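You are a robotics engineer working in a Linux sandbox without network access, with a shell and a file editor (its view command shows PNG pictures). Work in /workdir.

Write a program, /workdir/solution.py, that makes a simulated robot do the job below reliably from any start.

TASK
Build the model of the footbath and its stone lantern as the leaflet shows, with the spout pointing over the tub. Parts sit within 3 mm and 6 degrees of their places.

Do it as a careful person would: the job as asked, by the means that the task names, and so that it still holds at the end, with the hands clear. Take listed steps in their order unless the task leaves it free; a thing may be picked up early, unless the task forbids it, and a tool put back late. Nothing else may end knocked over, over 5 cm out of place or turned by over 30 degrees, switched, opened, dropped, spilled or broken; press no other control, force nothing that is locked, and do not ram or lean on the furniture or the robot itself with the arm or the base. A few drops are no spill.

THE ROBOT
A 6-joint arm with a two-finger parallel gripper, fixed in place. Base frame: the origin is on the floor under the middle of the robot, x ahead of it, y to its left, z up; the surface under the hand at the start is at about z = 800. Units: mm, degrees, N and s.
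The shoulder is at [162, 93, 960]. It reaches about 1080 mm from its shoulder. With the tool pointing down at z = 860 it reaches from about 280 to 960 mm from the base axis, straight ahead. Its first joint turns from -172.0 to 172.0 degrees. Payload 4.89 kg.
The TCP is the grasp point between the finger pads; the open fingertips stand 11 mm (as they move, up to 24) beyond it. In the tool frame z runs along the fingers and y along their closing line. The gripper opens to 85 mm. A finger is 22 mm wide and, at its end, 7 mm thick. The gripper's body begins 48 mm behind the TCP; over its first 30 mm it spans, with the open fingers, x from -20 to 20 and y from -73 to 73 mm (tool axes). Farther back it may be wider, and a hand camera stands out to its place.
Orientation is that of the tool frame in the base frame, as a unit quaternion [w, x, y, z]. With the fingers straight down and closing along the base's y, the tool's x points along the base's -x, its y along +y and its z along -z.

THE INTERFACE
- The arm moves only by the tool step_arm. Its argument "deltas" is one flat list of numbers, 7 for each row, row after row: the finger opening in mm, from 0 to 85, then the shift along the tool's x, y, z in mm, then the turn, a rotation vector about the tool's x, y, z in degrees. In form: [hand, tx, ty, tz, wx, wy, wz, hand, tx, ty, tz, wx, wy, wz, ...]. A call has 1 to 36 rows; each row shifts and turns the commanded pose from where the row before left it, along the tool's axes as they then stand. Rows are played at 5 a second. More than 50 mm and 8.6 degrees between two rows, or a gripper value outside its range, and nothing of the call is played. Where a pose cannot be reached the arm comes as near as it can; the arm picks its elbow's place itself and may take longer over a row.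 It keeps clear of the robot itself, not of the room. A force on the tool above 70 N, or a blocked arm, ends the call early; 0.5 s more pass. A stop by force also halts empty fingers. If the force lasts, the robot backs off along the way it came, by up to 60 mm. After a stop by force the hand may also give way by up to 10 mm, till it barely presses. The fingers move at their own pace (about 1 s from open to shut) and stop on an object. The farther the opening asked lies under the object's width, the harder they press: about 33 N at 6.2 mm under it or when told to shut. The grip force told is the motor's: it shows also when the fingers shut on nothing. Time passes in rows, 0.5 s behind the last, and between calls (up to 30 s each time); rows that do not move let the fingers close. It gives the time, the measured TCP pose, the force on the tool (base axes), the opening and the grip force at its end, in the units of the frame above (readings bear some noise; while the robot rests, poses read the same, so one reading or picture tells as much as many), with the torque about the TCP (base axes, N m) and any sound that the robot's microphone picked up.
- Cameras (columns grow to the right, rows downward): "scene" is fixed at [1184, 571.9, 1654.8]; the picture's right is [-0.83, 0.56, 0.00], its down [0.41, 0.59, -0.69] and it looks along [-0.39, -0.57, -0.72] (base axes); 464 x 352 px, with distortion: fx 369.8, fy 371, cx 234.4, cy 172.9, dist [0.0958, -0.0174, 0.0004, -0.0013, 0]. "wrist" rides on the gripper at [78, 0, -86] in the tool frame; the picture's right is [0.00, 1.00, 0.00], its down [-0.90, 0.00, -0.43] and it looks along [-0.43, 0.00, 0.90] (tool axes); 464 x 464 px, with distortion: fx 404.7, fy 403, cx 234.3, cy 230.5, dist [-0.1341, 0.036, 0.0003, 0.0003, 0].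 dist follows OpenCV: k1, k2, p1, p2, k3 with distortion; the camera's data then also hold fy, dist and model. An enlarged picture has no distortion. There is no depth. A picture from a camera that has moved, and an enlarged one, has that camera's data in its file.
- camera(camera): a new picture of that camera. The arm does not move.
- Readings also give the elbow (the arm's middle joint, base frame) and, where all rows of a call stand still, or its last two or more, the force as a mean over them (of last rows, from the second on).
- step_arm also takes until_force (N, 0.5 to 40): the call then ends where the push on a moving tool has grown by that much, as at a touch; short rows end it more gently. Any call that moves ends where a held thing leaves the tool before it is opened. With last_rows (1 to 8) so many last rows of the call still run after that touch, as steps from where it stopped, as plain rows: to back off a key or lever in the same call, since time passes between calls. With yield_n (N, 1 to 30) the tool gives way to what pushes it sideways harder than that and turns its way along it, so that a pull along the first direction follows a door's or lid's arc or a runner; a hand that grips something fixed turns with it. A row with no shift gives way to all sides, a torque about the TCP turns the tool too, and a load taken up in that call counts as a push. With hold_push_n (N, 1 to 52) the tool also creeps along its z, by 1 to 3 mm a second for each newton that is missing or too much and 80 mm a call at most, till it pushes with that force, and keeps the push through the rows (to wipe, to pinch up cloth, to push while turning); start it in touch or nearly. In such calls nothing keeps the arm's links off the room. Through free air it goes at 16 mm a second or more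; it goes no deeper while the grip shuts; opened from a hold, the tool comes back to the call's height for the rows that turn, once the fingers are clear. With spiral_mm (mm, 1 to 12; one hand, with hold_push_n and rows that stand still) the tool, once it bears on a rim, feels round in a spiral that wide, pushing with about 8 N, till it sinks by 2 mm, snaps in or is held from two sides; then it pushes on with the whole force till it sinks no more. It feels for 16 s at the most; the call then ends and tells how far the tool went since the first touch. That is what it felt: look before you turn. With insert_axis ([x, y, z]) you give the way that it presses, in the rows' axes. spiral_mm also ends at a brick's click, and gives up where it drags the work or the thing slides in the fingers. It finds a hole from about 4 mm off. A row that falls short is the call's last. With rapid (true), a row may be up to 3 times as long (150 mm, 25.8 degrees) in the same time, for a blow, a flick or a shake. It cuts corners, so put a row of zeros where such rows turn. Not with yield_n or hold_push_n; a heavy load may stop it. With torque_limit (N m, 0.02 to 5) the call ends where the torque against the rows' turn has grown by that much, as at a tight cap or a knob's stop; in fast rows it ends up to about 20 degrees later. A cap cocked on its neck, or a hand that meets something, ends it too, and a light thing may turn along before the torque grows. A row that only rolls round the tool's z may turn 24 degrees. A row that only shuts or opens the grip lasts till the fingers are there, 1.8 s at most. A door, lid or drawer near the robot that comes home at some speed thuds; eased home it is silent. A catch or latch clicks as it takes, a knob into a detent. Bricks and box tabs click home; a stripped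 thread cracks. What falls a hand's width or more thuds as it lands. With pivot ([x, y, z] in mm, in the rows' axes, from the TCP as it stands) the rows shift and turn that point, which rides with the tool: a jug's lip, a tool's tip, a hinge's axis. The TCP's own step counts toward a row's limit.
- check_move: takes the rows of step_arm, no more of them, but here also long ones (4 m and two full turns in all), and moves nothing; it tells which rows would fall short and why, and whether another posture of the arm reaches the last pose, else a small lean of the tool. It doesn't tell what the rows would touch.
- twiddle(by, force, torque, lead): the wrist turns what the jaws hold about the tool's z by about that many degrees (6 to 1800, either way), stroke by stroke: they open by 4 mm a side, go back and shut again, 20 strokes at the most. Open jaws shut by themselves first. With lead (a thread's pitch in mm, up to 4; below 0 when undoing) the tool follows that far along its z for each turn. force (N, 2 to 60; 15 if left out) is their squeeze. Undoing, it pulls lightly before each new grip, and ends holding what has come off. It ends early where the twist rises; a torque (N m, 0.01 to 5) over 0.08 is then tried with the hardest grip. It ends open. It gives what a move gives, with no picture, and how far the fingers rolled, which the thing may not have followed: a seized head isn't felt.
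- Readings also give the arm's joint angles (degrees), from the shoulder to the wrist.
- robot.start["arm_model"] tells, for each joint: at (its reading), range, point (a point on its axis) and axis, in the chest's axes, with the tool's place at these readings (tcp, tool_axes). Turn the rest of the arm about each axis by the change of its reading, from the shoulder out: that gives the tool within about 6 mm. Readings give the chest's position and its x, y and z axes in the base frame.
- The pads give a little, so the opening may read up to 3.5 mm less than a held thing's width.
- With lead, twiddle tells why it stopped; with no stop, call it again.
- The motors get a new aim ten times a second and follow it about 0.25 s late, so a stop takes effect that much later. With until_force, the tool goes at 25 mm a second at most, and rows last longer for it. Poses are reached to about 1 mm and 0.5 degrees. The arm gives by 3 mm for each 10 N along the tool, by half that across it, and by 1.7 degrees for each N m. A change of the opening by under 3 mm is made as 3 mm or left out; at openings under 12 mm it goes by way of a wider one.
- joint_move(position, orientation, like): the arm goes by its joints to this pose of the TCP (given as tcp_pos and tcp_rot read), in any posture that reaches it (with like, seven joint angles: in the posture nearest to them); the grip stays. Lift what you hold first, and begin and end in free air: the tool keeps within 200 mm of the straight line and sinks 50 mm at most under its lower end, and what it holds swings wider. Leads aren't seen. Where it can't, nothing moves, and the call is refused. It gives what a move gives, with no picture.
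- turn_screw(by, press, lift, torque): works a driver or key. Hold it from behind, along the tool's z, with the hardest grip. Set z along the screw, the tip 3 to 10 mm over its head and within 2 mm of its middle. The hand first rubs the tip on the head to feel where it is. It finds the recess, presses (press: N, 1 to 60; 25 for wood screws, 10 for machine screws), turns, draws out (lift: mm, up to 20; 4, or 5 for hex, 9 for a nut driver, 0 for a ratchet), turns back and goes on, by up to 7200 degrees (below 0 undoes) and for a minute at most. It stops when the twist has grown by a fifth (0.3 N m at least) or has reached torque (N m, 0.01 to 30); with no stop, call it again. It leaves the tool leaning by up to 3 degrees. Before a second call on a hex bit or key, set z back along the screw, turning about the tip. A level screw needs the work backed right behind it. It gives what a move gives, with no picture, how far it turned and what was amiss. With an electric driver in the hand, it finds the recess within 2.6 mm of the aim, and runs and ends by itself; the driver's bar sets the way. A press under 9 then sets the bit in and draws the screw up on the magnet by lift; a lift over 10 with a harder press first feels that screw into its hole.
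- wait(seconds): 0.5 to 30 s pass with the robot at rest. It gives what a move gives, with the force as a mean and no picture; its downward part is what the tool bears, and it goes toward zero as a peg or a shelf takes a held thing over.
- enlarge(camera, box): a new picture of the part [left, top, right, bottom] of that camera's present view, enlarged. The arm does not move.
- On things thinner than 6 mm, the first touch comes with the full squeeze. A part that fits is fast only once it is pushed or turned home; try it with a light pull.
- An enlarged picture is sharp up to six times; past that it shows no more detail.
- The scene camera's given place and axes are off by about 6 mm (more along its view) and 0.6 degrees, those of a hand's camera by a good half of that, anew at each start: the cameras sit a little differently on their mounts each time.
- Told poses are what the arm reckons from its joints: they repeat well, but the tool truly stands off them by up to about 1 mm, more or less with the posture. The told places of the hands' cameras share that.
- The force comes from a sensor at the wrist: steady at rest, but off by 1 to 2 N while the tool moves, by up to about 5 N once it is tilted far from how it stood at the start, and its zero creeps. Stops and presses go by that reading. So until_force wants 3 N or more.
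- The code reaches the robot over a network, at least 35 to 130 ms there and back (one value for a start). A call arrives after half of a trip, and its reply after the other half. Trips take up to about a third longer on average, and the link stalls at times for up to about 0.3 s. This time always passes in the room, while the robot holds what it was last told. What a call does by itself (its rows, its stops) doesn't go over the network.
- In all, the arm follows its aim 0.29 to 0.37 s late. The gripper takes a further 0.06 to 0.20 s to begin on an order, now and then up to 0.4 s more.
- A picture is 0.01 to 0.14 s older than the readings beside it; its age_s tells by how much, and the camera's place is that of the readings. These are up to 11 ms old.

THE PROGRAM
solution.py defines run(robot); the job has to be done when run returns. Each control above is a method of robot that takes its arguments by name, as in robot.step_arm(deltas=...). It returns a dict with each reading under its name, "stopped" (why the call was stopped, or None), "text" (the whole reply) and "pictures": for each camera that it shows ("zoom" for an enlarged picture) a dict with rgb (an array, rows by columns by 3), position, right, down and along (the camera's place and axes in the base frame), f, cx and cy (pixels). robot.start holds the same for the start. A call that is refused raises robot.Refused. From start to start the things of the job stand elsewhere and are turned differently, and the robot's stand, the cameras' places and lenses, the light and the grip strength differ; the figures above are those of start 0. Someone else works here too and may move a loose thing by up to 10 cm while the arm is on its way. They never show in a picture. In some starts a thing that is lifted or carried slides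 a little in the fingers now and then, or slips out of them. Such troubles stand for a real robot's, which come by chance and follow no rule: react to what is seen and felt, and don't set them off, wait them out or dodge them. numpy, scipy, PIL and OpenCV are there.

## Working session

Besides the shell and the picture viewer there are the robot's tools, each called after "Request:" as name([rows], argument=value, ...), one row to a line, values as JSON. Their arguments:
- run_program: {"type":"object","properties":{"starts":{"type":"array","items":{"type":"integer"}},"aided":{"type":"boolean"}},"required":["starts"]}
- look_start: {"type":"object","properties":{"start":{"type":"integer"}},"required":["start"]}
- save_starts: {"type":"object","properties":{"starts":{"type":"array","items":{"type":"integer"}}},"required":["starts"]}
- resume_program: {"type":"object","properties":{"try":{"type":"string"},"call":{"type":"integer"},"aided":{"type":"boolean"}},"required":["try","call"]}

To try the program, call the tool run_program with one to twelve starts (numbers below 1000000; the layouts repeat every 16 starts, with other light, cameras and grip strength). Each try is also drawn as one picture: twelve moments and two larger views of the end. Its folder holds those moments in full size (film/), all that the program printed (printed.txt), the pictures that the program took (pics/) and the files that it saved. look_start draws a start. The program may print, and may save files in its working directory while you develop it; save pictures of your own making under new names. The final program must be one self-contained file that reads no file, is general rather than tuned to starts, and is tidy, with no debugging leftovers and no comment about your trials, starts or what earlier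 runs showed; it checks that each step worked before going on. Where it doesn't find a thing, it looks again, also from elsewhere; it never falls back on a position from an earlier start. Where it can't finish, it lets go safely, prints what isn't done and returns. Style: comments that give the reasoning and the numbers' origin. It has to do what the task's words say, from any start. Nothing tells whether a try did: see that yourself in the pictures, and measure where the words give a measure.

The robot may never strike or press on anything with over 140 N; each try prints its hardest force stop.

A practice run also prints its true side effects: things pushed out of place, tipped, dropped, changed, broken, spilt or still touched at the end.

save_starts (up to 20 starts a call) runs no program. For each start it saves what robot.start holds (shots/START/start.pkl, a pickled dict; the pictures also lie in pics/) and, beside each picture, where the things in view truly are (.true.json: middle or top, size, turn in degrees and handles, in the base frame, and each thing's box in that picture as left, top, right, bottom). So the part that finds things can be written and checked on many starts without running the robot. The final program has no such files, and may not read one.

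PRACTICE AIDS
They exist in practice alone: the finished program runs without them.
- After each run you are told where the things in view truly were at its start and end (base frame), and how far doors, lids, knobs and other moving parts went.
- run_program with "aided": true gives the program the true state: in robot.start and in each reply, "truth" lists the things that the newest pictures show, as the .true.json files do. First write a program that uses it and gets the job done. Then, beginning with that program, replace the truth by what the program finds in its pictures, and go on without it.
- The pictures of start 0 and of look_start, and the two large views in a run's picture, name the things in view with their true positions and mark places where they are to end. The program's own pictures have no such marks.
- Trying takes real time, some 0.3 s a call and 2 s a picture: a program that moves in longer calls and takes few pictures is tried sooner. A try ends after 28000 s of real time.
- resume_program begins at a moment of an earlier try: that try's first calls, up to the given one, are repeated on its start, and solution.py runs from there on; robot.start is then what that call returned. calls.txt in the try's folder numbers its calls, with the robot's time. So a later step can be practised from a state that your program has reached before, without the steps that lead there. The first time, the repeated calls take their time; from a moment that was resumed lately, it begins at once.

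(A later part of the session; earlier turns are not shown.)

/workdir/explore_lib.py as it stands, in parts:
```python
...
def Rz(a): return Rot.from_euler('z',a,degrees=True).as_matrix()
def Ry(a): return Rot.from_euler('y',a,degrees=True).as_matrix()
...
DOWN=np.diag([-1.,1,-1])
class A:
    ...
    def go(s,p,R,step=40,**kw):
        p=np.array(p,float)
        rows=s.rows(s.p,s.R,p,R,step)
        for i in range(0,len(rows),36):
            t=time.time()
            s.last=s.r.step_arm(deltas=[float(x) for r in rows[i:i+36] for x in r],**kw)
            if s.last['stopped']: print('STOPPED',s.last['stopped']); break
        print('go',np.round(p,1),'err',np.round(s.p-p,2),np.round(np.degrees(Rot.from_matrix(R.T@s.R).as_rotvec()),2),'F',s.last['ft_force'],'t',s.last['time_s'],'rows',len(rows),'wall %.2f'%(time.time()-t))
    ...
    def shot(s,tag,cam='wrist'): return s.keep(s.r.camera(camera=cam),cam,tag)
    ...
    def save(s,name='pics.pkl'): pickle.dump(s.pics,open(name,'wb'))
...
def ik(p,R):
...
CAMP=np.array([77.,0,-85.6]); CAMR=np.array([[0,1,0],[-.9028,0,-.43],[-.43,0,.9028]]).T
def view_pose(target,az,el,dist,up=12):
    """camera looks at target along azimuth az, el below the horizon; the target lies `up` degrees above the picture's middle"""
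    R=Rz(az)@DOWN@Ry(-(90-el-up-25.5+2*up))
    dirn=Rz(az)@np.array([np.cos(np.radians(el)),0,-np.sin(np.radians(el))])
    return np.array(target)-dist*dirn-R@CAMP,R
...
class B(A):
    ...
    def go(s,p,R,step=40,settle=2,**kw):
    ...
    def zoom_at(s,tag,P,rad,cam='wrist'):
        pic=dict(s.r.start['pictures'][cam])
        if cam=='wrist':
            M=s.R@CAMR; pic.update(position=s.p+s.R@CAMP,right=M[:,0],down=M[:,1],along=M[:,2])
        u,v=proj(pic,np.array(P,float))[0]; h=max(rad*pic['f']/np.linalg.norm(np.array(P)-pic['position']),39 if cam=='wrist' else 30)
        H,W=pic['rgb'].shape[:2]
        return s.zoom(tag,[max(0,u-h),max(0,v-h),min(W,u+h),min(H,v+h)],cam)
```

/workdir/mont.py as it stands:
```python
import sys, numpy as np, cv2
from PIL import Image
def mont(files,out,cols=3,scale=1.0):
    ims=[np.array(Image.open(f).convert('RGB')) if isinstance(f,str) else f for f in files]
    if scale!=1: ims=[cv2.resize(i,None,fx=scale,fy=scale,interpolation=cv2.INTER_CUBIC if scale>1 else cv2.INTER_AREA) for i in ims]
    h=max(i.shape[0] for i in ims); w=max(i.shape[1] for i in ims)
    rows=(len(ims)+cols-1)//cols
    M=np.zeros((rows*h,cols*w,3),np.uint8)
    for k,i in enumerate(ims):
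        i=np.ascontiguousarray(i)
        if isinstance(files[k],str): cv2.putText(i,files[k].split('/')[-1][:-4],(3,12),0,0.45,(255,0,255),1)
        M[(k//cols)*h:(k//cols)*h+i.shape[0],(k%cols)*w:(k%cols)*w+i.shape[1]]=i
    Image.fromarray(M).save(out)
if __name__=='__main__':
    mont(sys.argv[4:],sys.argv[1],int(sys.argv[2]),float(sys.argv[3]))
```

```bash
cd /workdir; cat >> explore_lib.py <<'EOF'
def segd(P,a,b):
    t=np.clip((P-a)@(b-a)/((b-a)@(b-a)),0,1); return np.linalg.norm(P-a-t[:,None]*(b-a),axis=1).min()
def armclear(p,R,P):
    k=ik(p,R)
    if k is None: return -1
    q,e,w1,W,el=k; S=np.array([60,0,960.])
    if abs(q[6])>165 or q[3]<12 or q[3]>150 or not -55<q[4]<200 or not 15<q[5]<160: return -1
    caps=[(S+138*el,e+138*el,62),(e,e+138*el,62),(e,w1,48),(w1,w1+127*el,60),(w1+127*el,W,60),(W,p-60*R[:,2],50),(p-60*R[:,2]-40*R[:,1],p-60*R[:,2]+40*R[:,1],40),(p-40*R[:,1],p+40*R[:,1],25),(p+R@CAMP,p-86*R[:,2],40)]
    return min(min(segd(P,a,b)-r,min(a[2],b[2])-r-800) for a,b,r in caps)
def pathclear(p0,R0,p,R,P):
    rv=Rot.from_matrix(R0.T@R).as_rotvec()
    return min(armclear(p0+(p-p0)*t,R0@Rot.from_rotvec(rv*t).as_matrix(),P) for t in np.linspace(0,1,25))
def safe(a,p,R,P,m=20):
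    p=np.array(p,float)
    if armclear(p,R,P)<m: return False
    hub=lambda q:(np.array([620,np.clip(q[1],-350,350),1130.]),DOWN)
    for way in ([],[hub(p)],[hub(a.cp)],[hub(a.cp),hub(p)]):
        w=[(a.cp,a.cR)]+way+[(p,R)]
        if all(pathclear(*w[i],*w[i+1],P)>m-10 for i in range(len(w)-1)):
            for x in way: a.go(*x,settle=0)
            a.go(p,R,settle=4); return True
    return False
EOF
cat explore_lib.py > solution.py; cat >> solution.py <<'EOF'
def run(robot):
    a=B(robot)
    P=np.array([[480-150*t,y,800+270*t] for t in np.linspace(0,1,20) for y in np.linspace(-250,175,30)]+[[x,y,902] for x in range(640,760,20) for y in range(-480,-290,20)]+[[x,y,855] for x in range(480,900,25) for y in range(-560,500,25)])
    a.go([a.p[0],a.p[1],1150],DOWN)
    a.go([620,-50,1130],DOWN)
    parts=dict(base=([624,-38,814],130),vent=([536,-461,815],32),cap=([535,-283,812],30),fire=([545,-222,814],25),pillar=([613,-244,820],28),tub=([821,-160,808],48),bench=([772,-80,812],44),post=([670,-460,860],55),gable=([715,-435,838],40),spout=([726,-533,820],30),short=([750,192,805],64),long=([639,415,805],88),roof=([635,204,825],110),rack=([708,-385,815],120))
    for name,(c,rad) in parts.items():
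        for az,el in ((0,80),(90,75),(-90,75),(90,35),(130,45),(-90,35),(-160,50),(0,35),(45,40),(-45,40)):
            p,R=view_pose(c,az,el,330 if rad>100 else 290,up=6 if rad>80 else 10)
            if safe(a,p,R,P):
                a.zoom_at(f'{name} {az} {el}',c,rad)
                if name=='base': a.shot(f'basefull {az} {el}')
            else: print('skip',name,az,el)
    for az in (150,-170):
        p,R=view_pose([405,-38,935],az,45,450,up=5)
        if safe(a,p,R,P):
            a.shot('leaf')
            if az==-170:
              for t in (0.72,0.45,0.17):
                for y in (-200,-118,-38,42,124): a.zoom_at('panel',[480-150*t,y,800+265*t],48)
    for c,az in (([420,-245,920],90),([420,170,920],-90)):
        if safe(a,*view_pose(c,az,55,420,up=5),P): a.shot('leafside')
    sc=robot.start['pictures']['scene']
    g=np.array([760,-300,1150.]); d=g-sc['position']; az=np.degrees(np.arctan2(d[1],d[0]))
    for yaw,tilt in ((az,40),(az+90,0)):
        R=Rz(yaw)@DOWN@Ry(tilt) if tilt else Rz(az)@DOWN@Ry(40)@Rz(-90)
        g=np.array([600,-380,1050.])
        if safe(a,g,R,P):
            for h in (85,40,16):
                a.hand=h; a.go(g,R,settle=6)
                a.zoom_at(f'grip {h}',g-70*R[:,2],110,'scene'); a.shot(f'fingers {h}')
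    a.save()
EOF
```

```text
(no output)
```

Request:
run_program(starts=[18])

```text
start 18: the program ran to its end; ended at 469 s after 239 calls; force stops 0; side effects: none; picture: runs/006_start18/film.png
truly, at the start (base frame, mm): model tub middle [821.0, -160.0, 808.0], turned 77.0 degrees; model bench middle [675.0, -212.0, 813.0], turned 28.0 degrees; model bench middle [772.0, -80.0, 813.0], turned -7.0 degrees; model post middle [670.0, -460.0, 855.0], turned 90.0 degrees; model post middle [670.0, -410.0, 855.0], turned 90.0 degrees; model post middle [671.0, -360.0, 855.0], turned 90.0 degrees; model post middle [670.0, -310.0, 855.0], turned 90.0 degrees; bamboo spout middle [726.0, -532.0, 820.0], turned 155.0 degrees; short beam middle [763.0, 425.0, 805.0], turned 141.0 degrees; white gable middle [715.0, -435.0, 833.0], turned 90.0 degrees; short beam middle [750.0, 192.0, 805.0], turned 91.0 degrees; white gable middle [715.0, -335.0, 833.0], turned 90.0 degrees; long beam middle [826.0, 221.0, 805.0], turned 96.0 degrees; long beam middle [818.0, 45.0, 805.0], turned 74.0 degrees; long beam middle [639.0, 415.0, 805.0], turned -82.0 degrees; model roof middle [635.0, 204.0, 827.0], turned 88.0 degrees
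truly, at the end (base frame, mm): model tub middle [821.0, -160.0, 808.0], turned 77.0 degrees; model bench middle [675.0, -212.0, 813.0], turned 28.0 degrees; model bench middle [772.0, -80.0, 813.0], turned -7.0 degrees; model post middle [670.0, -460.0, 855.0], turned 90.0 degrees; model post middle [670.0, -410.0, 855.0], turned 90.0 degrees; model post middle [671.0, -360.0, 855.0], turned 90.0 degrees; model post middle [670.0, -310.0, 855.0], turned 90.0 degrees; bamboo spout middle [726.0, -532.0, 820.0], turned 155.0 degrees; short beam middle [763.0, 425.0, 805.0], turned 141.0 degrees; white gable middle [715.0, -435.0, 833.0], turned 90.0 degrees; short beam middle [750.0, 192.0, 805.0], turned 91.0 degrees; white gable middle [715.0, -335.0, 833.0], turned 90.0 degrees; long beam middle [826.0, 221.0, 805.0], turned 96.0 degrees; long beam middle [818.0, 45.0, 805.0], turned 74.0 degrees; long beam middle [639.0, 415.0, 805.0], turned -82.0 degrees; model roof middle [635.0, 204.0, 827.0], turned 88.0 degrees
.3 -1.9] [ 0.23 -0.46  0.69] F [0.1, -0.3, -0.2] t 393.0 rows 17 op 85.1 0.0 dq 0.1
go [635.  361.9 989.3] err [ 9.9  -2.43 -2.01] [ 0.09 -0.09  0.82] F [0.6, 0.3, -0.9] t 396.8 rows 16 op 85.1 0.1 dq 0.2
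skip roof -160 50
skip roof 0 35
go [ 533.9  102.9 1002.4] err [ 6.42 -0.38 -2.64] [ 0.46 -0.25  0.52] F [-0.5, -2.0, 0.0] t 401.8 rows 21 op 85.1 0.1 dq 0.1
go [ 533.9  305.1 1002.4] err [ 9.02 -0.32 -2.84] [ 0.31 -0.43  0.7 ] F [0.6, -0.4, -0.4] t 405.7 rows 16 op 85.1 0.0 dq 0.0
go [ 712.5 -385.  1042.9] err [-1.21 -2.6   0.95] [ 0.05 -0.44  0.81] F [0.0, 0.0, -0.5] t 410.8 rows 22 op 85.1 0.1 dq 0.1
go [ 708.  -400.4 1042.4] err [-1.1  -2.54  0.32] [0.3  0.2  0.74] F [0.2, 0.5, -0.6] t 414.7 rows 16 op 85.1 0.0 dq 0.1
go [ 708.  -369.6 1042.4] err [-0.7  -2.36  0.52] [-0.51 -0.28  0.71] F [-0.3, -0.7, -0.6] t 420.9 rows 27 op 85.1 0.1 dq 0.0
skip rack 90 35
skip rack 130 45
go [ 708.  -227.1  979.3] err [ 1.3  -3.03  0.39] [-0.06 -0.24  0.87] F [0.5, 0.3, -0.9] t 423.4 rows 9 op 85.1 0.1 dq 0.2
skip rack -160 50
go [ 620. -350. 1130.] err [-1.4 -1.5 -0.5] [-0.11 -0.46  0.34] F [0.3, -0.5, -0.6] t 426.6 rows 12 op 85.1 0.1 dq 0.1
go [ 550.1 -385.   979.3] err [-0.27 -1.4  -0.61] [ 0.54 -0.39  0.19] F [0.6, -1.8, 0.2] t 429.0 rows 9 op 85.1 0.0 dq 0.1
go [ 606.9 -486.1  992.4] err [-1.38 -1.78 -0.44] [ 0.52 -0.1   0.51] F [-0.8, -2.3, 0.1] t 431.8 rows 10 op 85.1 0.0 dq 0.1
go [ 606.9 -283.9  992.4] err [ 0.72 -1.62 -0.44] [ 0.27 -0.53  0.71] F [0.4, -0.5, -0.6] t 435.7 rows 16 op 85.1 0.1 dq 0.1
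go [ 6.1440e+02 -1.1000e+00  1.2072e+03] err [ 2.2  -0.72 -1.74] [-0.09  0.25  0.51] F [-0.1, -0.2, -1.2] t 440.4 rows 20 op 85.1 0.1 dq 0.1
go [ 620. -350. 1130.] err [-1.  -1.4 -0.2] [ 0.   -0.46  0.46] F [0.4, 0.2, -0.7] t 446.4 rows 22 op 85.1 0.0 dq 0.1
go [ 420.  -389.9 1200.4] err [-1.7   1.92 -1.55] [0.54 0.21 0.42] F [-0.3, -0.7, -0.5] t 450.2 rows 16 op 85.1 0.0 dq 0.1
go [ 420.   314.9 1200.4] err [ 6.    2.18 -5.05] [-0.07 -0.28  0.74] F [0.3, 0.2, -0.8] t 456.4 rows 27 op 85.1 0.0 dq 0.0
go [ 600. -380. 1050.] err [-1.7 -0.9 -1.5] [-0.65 -0.23  0.47] F [0.4, 0.1, -0.9] t 461.7 rows 23 op 85.1 0.0 dq 0.2
go [ 600. -380. 1050.] err [-1.7 -0.9 -1.5] [-0.65 -0.23  0.47] F [0.5, 0.2, -0.9] t 463.7 rows 7 op 85.1 0.1 dq 0.2
go [ 600. -380. 1050.] err [-1.7 -0.9 -1.5] [-0.65 -0.23  0.47] F [0.7, 0.1, -0.7] t 466.7 rows 7 op 40.5 0.0 dq 0.2
go [ 600. -380. 1050.] err [-1.6 -0.9 -1.5] [-0.65 -0.23  0.47] F [0.5, 0.0, -0.8] t 469.3 rows 7 op 16.3 0.1 dq 0.2
```

```bash
cd /workdir; grep -v skip runs/006_start18/printed.txt | cut -c1-125 | head -32; python3 -c "
import pickle
from mont import mont
P=pickle.load(open('runs/006_start18/pics.pkl','rb'))
print([(i,p['tag']) for i,p in enumerate(P)])
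mont([p['rgb'] for p in P if p['tag'].split()[0] in ('grip','fingers','leaf','leafside')],'view/a.png',3,1.2)
"
```

```text
go [ 474.3   24.7 1150. ] err [-0.1  0.   0.1] [ 0.   -0.11  0.23] F [0.3, 0.1, -0.5] t 1.3 rows 3 op 85.1 0.1 dq 0.1
go [ 620.  -50. 1130.] err [0.1 0.3 0.1] [ 0.   -0.11  0.23] F [-0.2, 0.2, -0.3] t 3.3 rows 7 op 85.1 0.0 dq 0.1
go [ 628.5  -38.  1041.9] err [-0.41  0.1   0.25] [-0.12  0.14  0.1 ] F [0.4, 0.3, -0.8] t 5.4 rows 7 op 85.1 0.0 dq 0.1
go [ 624.   -53.4 1041.4] err [0.   0.26 0.02] [-0.01  0.04  0.24] F [0.6, 0.2, -0.2] t 9.4 rows 16 op 85.1 0.1 dq 0.1
go [ 624.   -22.6 1041.4] err [-0.4  -0.26  0.12] [ 0.09 -0.04 -0.24] F [0.0, -0.5, -0.1] t 15.6 rows 27 op 85.1 0.1 dq 0.1
go [ 624.  -195.9  978.3] err [-0.5  -0.77  0.09] [-0.15 -0.24  0.05] F [-1.3, -2.4, -0.1] t 21.8 rows 27 op 85.1 0.1 dq 0.1
go [ 705.6 -135.3 1003.2] err [-0.13 -0.32 -0.53] [ 0.02 -0.13 -0.03] F [-1.0, -1.4, -0.7] t 24.5 rows 10 op 85.1 0.0 dq 0.1
go [ 620.   119.9 1130. ] err [-0.6  -0.03 -0.7 ] [ 0.23 -0.11  0.  ] F [0.3, 0.1, -0.1] t 28.8 rows 17 op 85.1 0.0 dq 0.1
go [624.  119.9 978.3] err [-0.3  -0.23 -0.21] [-0.05  0.01  0.1 ] F [0.3, 0.8, -1.2] t 32.6 rows 16 op 85.1 0.1 dq 0.1
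go [ 7.2740e+02 -4.0000e-01  1.0136e+03] err [-0.38 -0.33 -0.38] [-0.02 -0.08 -0.13] F [-0.3, 0.5, -0.6] t 36.0 rows 13 op 85
go [ 620.  -139.1 1130. ] err [-0.3  -0.48 -0.3 ] [-0.11 -0.23 -0.46] F [0.5, 0.3, -0.5] t 41.0 rows 21 op 85.1 0.0 dq 0.1
go [ 522.9 -139.1  991.4] err [ 0.02 -0.78  0.56] [ 0.36 -0.22 -0.25] F [-0.6, -2.2, 0.3] t 43.9 rows 11 op 85.1 0.1 dq 0.1
go [522.9  63.1 991.4] err [-0.88 -1.32  0.26] [ 0.02 -0.28 -0.12] F [0.6, 0.1, -0.5] t 47.9 rows 16 op 85.1 0.0 dq 0.1
go [ 554.1 -461.  1008. ] err [ 0.72 -0.9   0.39] [ 0.   -0.11  0.  ] F [0.4, 0.0, -0.2] t 52.3 rows 18 op 85.1 0.0 dq 0.1
go [ 536.  -459.8 1008.8] err [ 0.7  -0.69  0.45] [-0.08  0.07  0.16] F [0.8, 0.1, -0.5] t 56.2 rows 16 op 85.1 0.1 dq 0.0
go [ 536.  -462.2 1008.8] err [ 1.   -0.91  0.45] [-0.24 -0.09 -0.16] F [0.2, 0.3, -0.1] t 62.3 rows 27 op 85.1 0.2 dq 0.1
go [ 612.  -433.3  991.2] err [ 0.83 -1.05  0.51] [ 0.1  -0.11 -0.07] F [-0.9, 0.2, -0.9] t 65.9 rows 14 op 85.1 0.1 dq 0.1
go [ 620. -350. 1130.] err [ 0.2 -1.3  0.2] [0.   0.   0.34] F [0.4, 0.4, -0.8] t 70.8 rows 21 op 85.1 0.0 dq 0.1
go [ 412.3 -461.   964.3] err [ 0.29 -0.6   0.74] [0.   0.09 0.  ] F [0.3, -1.7, 0.4] t 73.9 rows 12 op 85.1 0.0 dq 0.1
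go [ 458.1 -538.9  974.5] err [ 0.53 -0.57 -0.28] [ 0.05 -0.12  0.18] F [-0.8, -2.7, 0.6] t 76.6 rows 10 op 85.1 0.1 dq 0.1
go [ 553.1 -283.  1005. ] err [ 1.12 -1.1  -0.01] [ 0.01 -0.23 -0.11] F [0.1, 0.1, -0.6] t 79.8 rows 12 op 85.1 0.1 dq 0.1
go [ 535.  -281.8 1005.8] err [ 0.7  -1.29  0.45] [-0.   -0.18  0.16] F [-0.3, 0.0, -0.8] t 83.7 rows 16 op 85.1 0.0 dq 0.1
go [ 535.  -284.2 1005.8] err [ 1.3  -1.21  0.25] [-0.08  0.07  0.32] F [0.4, -0.4, -0.3] t 89.8 rows 27 op 85.1 0.0 dq 0.1
go [ 535.  -406.7  961.3] err [ 0.6  -1.21 -0.16] [0.18 0.14 0.02] F [-1.2, -2.1, 0.2] t 96.0 rows 27 op 85.1 0.0 dq 0.1
go [ 620.  -159.3 1130. ] err [ 0.6  -1.29  0.4 ] [ 0.11 -0.11  0.23] F [-0.1, -0.5, -0.1] t 99.3 rows 13 op 85.1 0.0 dq 0.1
go [ 535.  -159.3  961.3] err [ 1.3  -1.29  0.24] [-0.1  -0.19  0.21] F [0.5, 0.6, -1.1] t 103.4 rows 17 op 85.1 0.0 dq 0.2
go [ 611.  -255.3  988.2] err [ 0.53 -1.45  0.51] [-0.09 -0.15  0.09] F [-0.3, 0.5, -1.0] t 106.7 rows 13 op 85.1 0.1 dq 0.1
go [ 620. -350. 1130.] err [ 1.1 -1.7  0.4] [ 0.11 -0.11  0.23] F [-0.1, 0.8, 0.2] t 111.7 rows 21 op 85.1 0.2 dq 0.1
go [ 457.1 -360.9  971.5] err [ 0.63 -1.37  0.32] [ 0.2   0.23 -0.09] F [-0.7, -2.3, 0.1] t 114.7 rows 12 op 85.1 0.0 dq 0.1
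go [ 563.1 -222.  1007. ] err [ 1.02 -1.1  -0.21] [ 0.22 -0.23  0.24] F [-0.7, 0.2, -0.2] t 117.9 rows 12 op 85.1 0.0 dq 0.1
go [ 545.  -220.8 1007.8] err [ 1.4  -1.29 -0.45] [0.08 0.23 0.32] F [0.4, 0.5, -0.4] t 121.8 rows 16 op 85.1 0.0 dq 0.1
go [ 545.  -223.2 1007.8] err [ 1.1  -1.81 -0.35] [0.08 0.07 0.32] F [0.2, 0.4, -0.3] t 127.9 rows 27 op 85.1 0.1 dq 0.1
[(0, 'base 0 80'), (1, 'basefull 0 80'), (2, 'base 90 75'), (3, 'basefull 90 75'), (4, 'base -90 75'), (5, 'basefull -90 75'), (6, 'base 90 35'), (7, 'basefull 90 35'), (8, 'base 130 45'), (9, 'basefull 130 45'), (10, 'base -90 35'), (11, 'basefull -90 35'), (12, 'base -160 50'), (13, 'basefull -160 50'), (14, 'base 45 40'), (15, 'basefull 45 40'), (16, 'base -45 40'), (17, 'basefull -45 40'), (18, 'vent 0 80'), (19, 'vent 90 75'), (20, 'vent -90 75'), (21, 'vent -160 50'), (22, 'vent 0 35'), (23, 'vent 45 40'), (24, 'cap 0 80'), (25, 'cap 90 75'), (26, 'cap -90 75'), (27, 'cap 90 35'), (28, 'cap -90 35'), (29, 'cap -160 50'), (30, 'cap 45 40'), (31, 'fire 0 80'), (32, 'fire 90 75'), (33, 'fire -90 75'), (34, 'fire 90 35'), (35, 'fire -90 35'), (36, 'fire -160 50'), (37, 'fire 45 40'), (38, 'pillar 0 80'), (39, 'pillar 90 75'), (40, 'pillar -90 75'), (41, 'pillar 90 35'), (42, 'pillar -90 35'), (43, 'pillar -160 50'), (44, 'pillar 45 40'), (45, 'tub 90 75'), (46, 'tub -90 75'), (47, 'tub -90 35'), (48, 'tub 45 40'), (49, 'tub -45 40'), (50, 'bench 0 80'), (51, 'bench 90 75'), (52, 'bench -90 75'), (53, 'bench -90 35'), (54, 'bench 45 40'), (55, 'bench -45 40'), (56, 'post 90 75'), (57, 'post -90 75'), (58, 'post -90 35'), (59, 'post 0 35'), (60, 'post 45 40'), (61, 'post -45 40'), (62, 'gable 90 75'), (63, 'gable -90 75'), (64, 'gable -90 35'), (65, 'gable 0 35'), (66, 'gable 45 40'), (67, 'gable -45 40'), (68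, 'spout -90 35'), (69, 'spout 0 35'), (70, 'spout -45 40'), (71, 'short 0 80'), (72, 'short 90 75'), (73, 'short -90 75'), (74, 'short 90 35'), (75, 'short -90 35'), (76, 'short 45 40'), (77, 'short -45 40'), (78, 'long 0 80'), (79, 'long 90 75'), (80, 'long -90 75'), (81, 'long 90 35'), (82, 'long 130 45'), (83, 'long 0 35'), (84, 'long 45 40'), (85, 'long -45 40'), (86, 'roof 0 80'), (87, 'roof 90 75'), (88, 'roof -90 75'), (89, 'roof 90 35'), (90, 'roof 130 45'), (91, 'roof -90 35'), (92, 'roof 45 40'), (93, 'roof -45 40'), (94, 'rack 0 80'), (95, 'rack 90 75'), (96, 'rack -90 75'), (97, 'rack -90 35'), (98, 'rack 0 35'), (99, 'rack 45 40'), (100, 'rack -45 40'), (101, 'leaf'), (102, 'panel'), (103, 'panel'), (104, 'panel'), (105, 'panel'), (106, 'panel'), (107, 'panel'), (108, 'panel'), (109, 'panel'), (110, 'panel'), (111, 'panel'), (112, 'panel'), (113, 'panel'), (114, 'panel'), (115, 'panel'), (116, 'panel'), (117, 'leafside'), (118, 'leafside'), (119, 'grip 85'), (120, 'fingers 85'), (121, 'grip 40'), (122, 'fingers 40'), (123, 'grip 16'), (124, 'fingers 16')]
```

View /workdir/view/a.png

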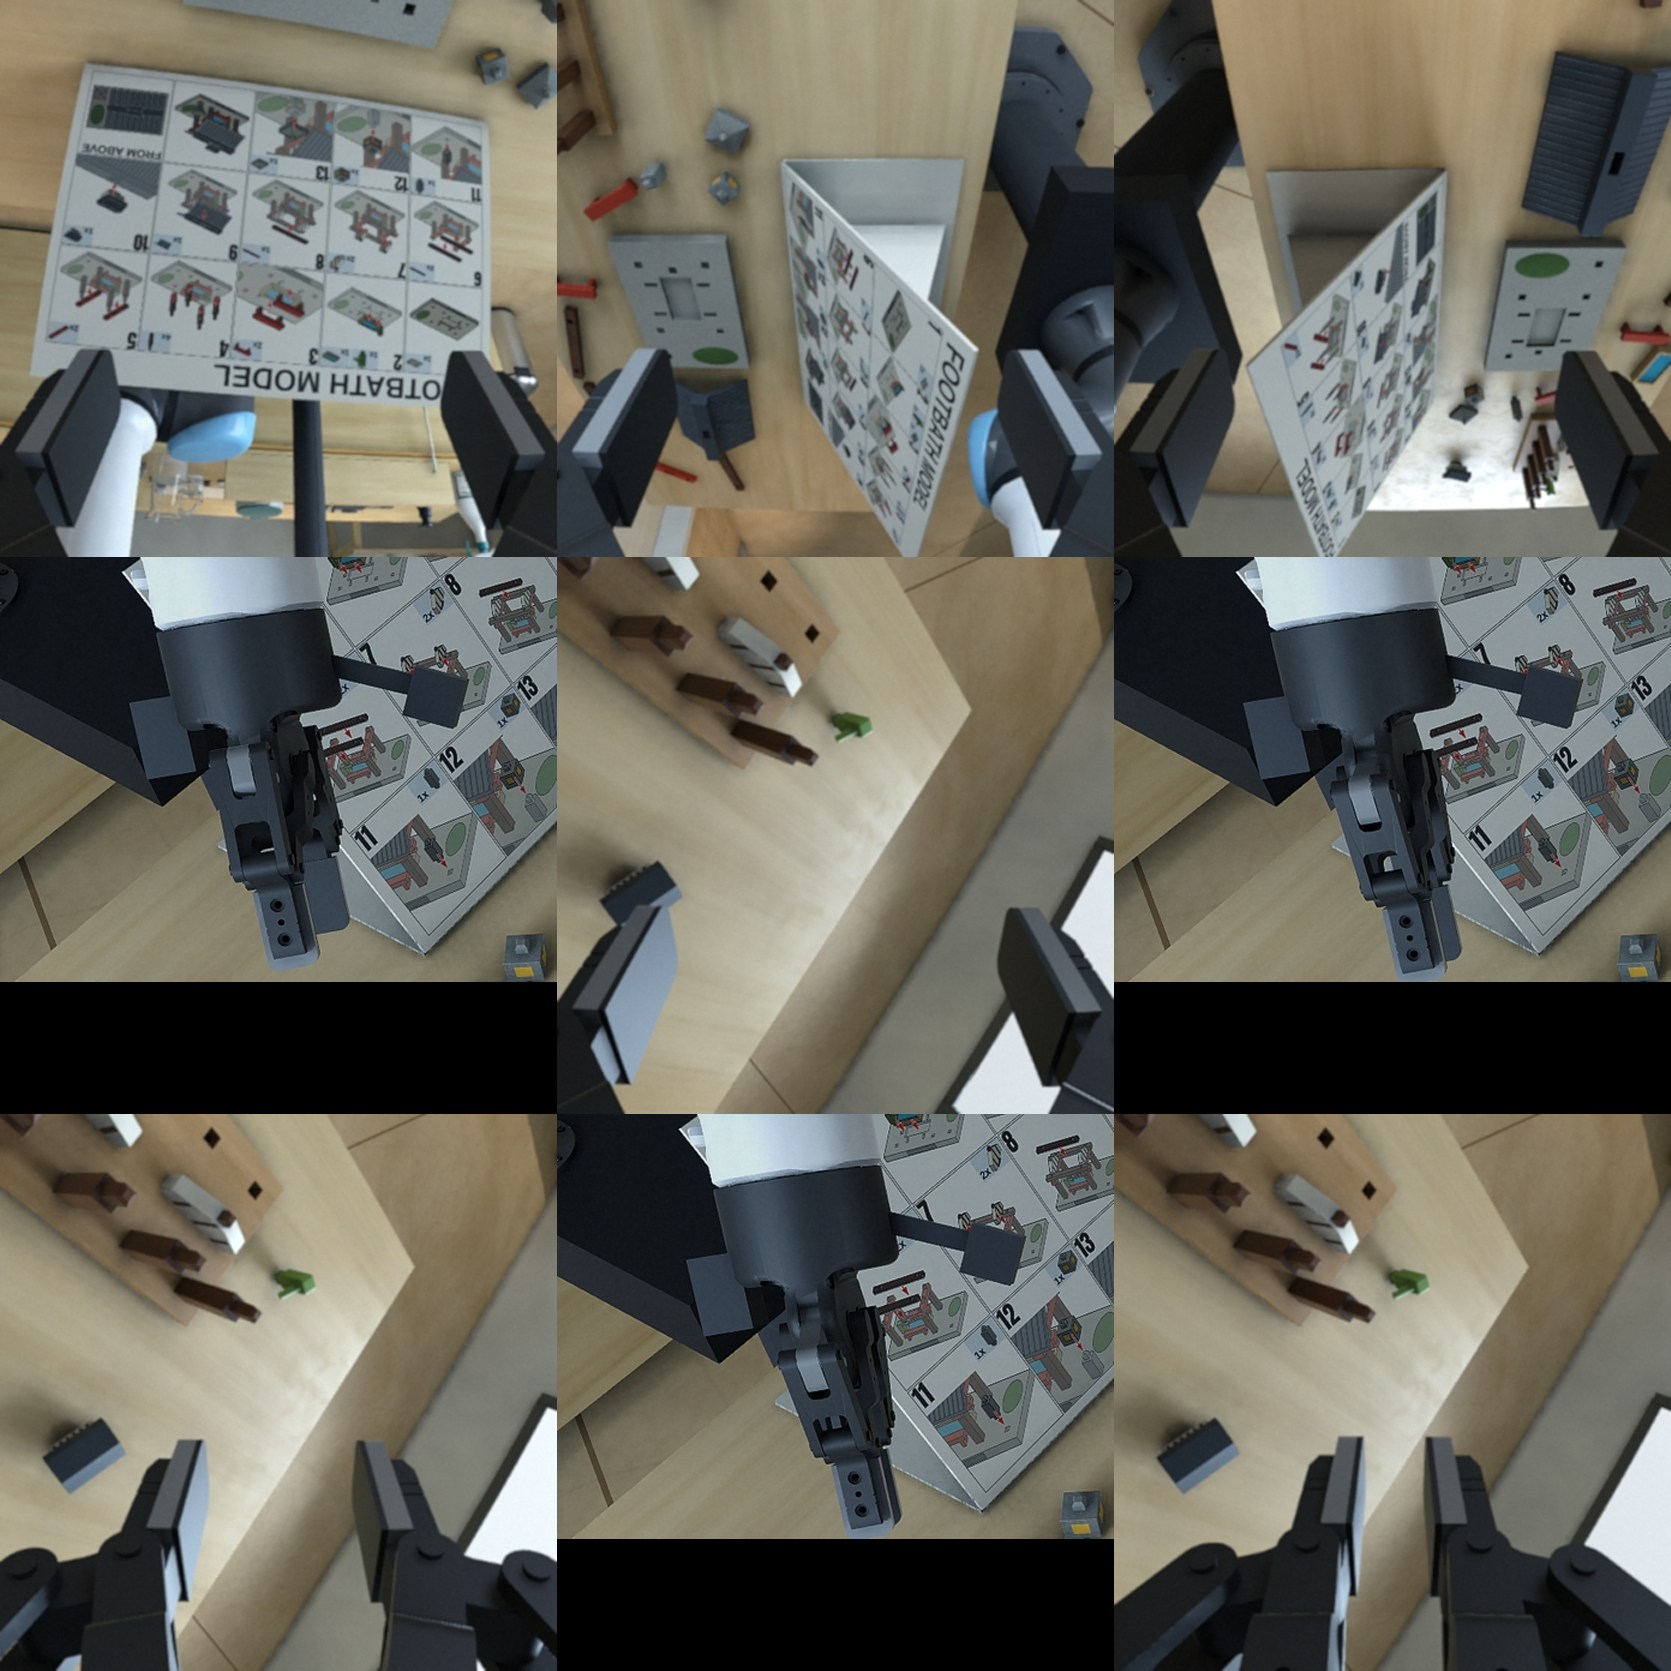

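```bash
cd /workdir; python3 -c "
import pickle
from mont import mont
P=pickle.load(open('runs/006_start18/pics.pkl','rb'))
mont([p['rgb'][::-1,::-1] for p in P if p['tag']=='panel'],'view/a.png',5,0.85)
mont([P[i]['rgb'] for i in (18,21,22,23,24,27,28,30,31,34,35,37,38,41,42,44,68,69,70,47)],'view/b.png',4,0.85)
"
```

```text
(no output)
```

View /workdir/view/a.png

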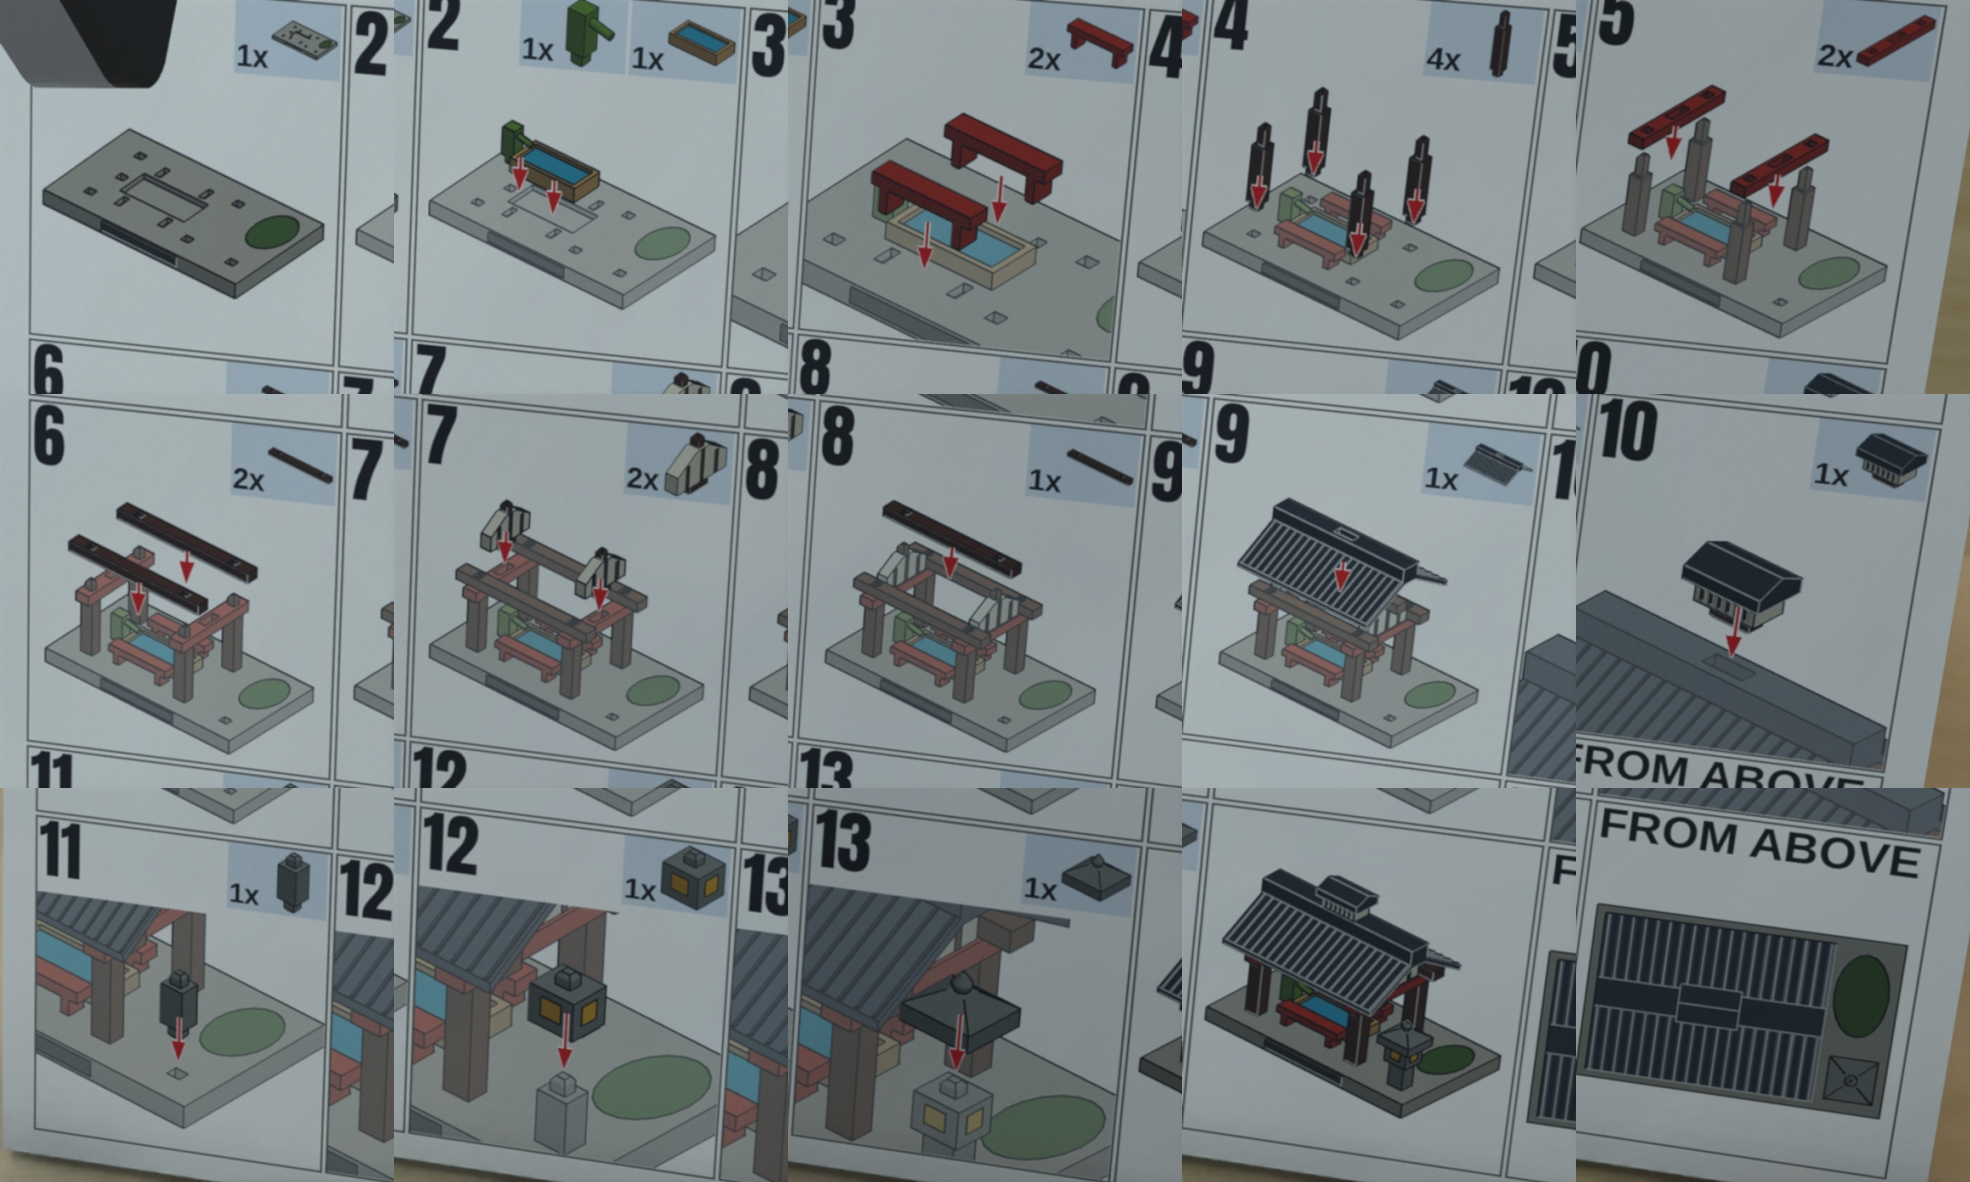

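View /workdir/view/b.png

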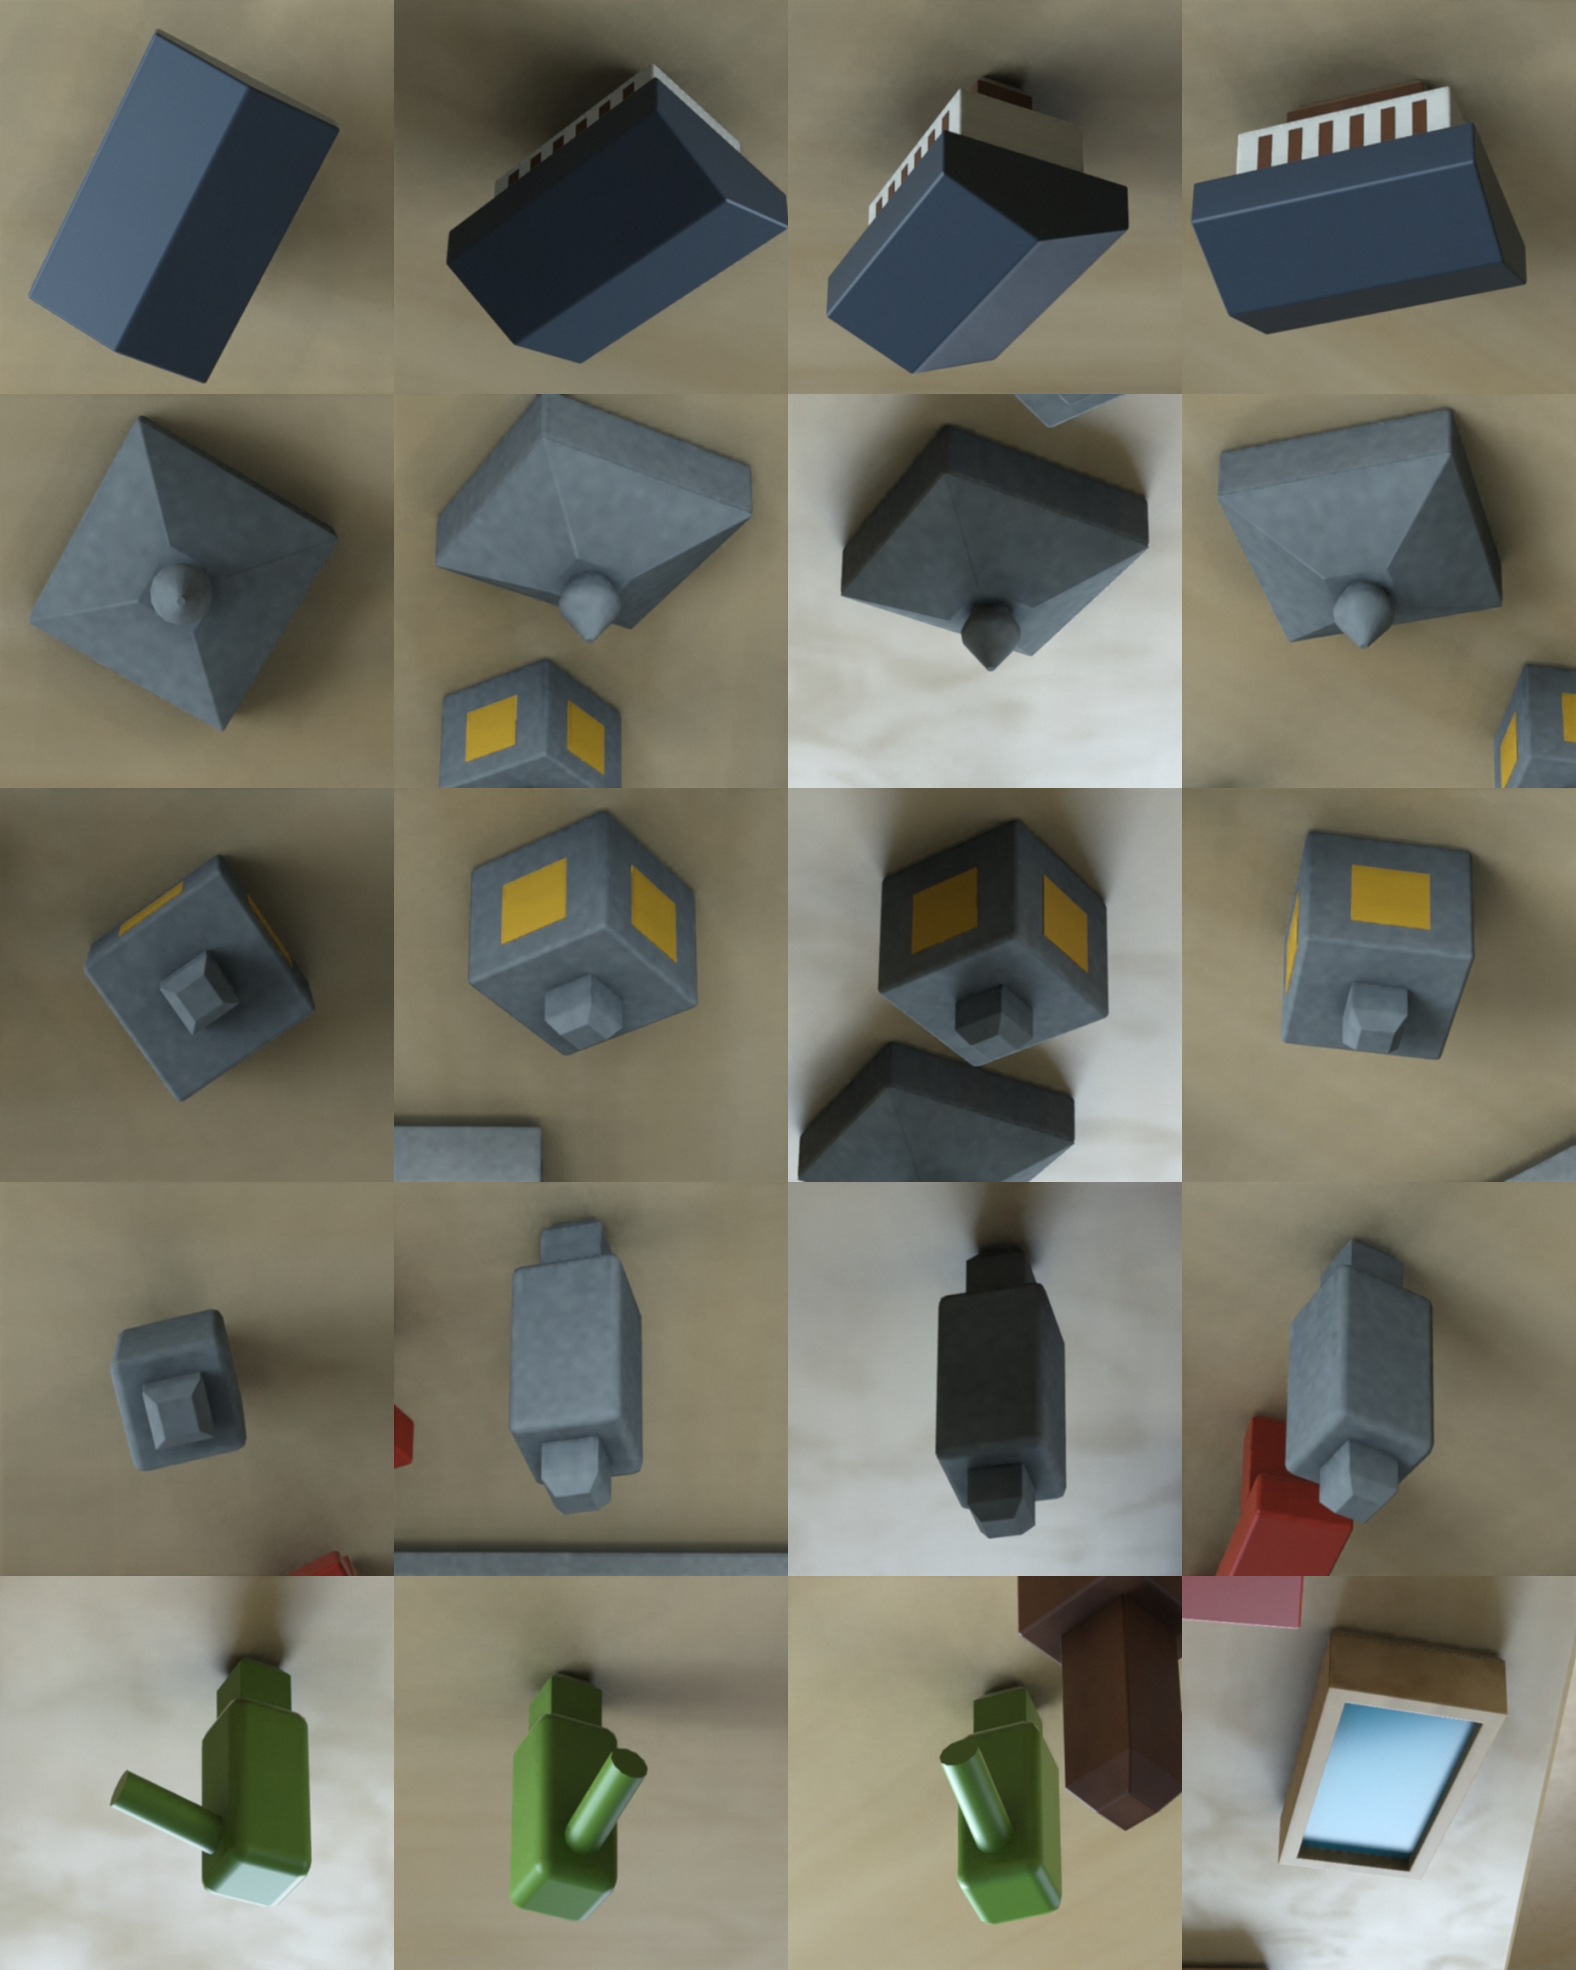

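```bash
cd /workdir; python3 -c "
import pickle
from mont import mont
P=pickle.load(open('runs/006_start18/pics.pkl','rb'))
mont([P[i]['rgb'][::-1,::-1] for i in (45,48,54,55,59,60,62,65,66,71,74,78,86,89,92,94)],'view/b.png',4,0.9)
"
```

```text
(no output)
```

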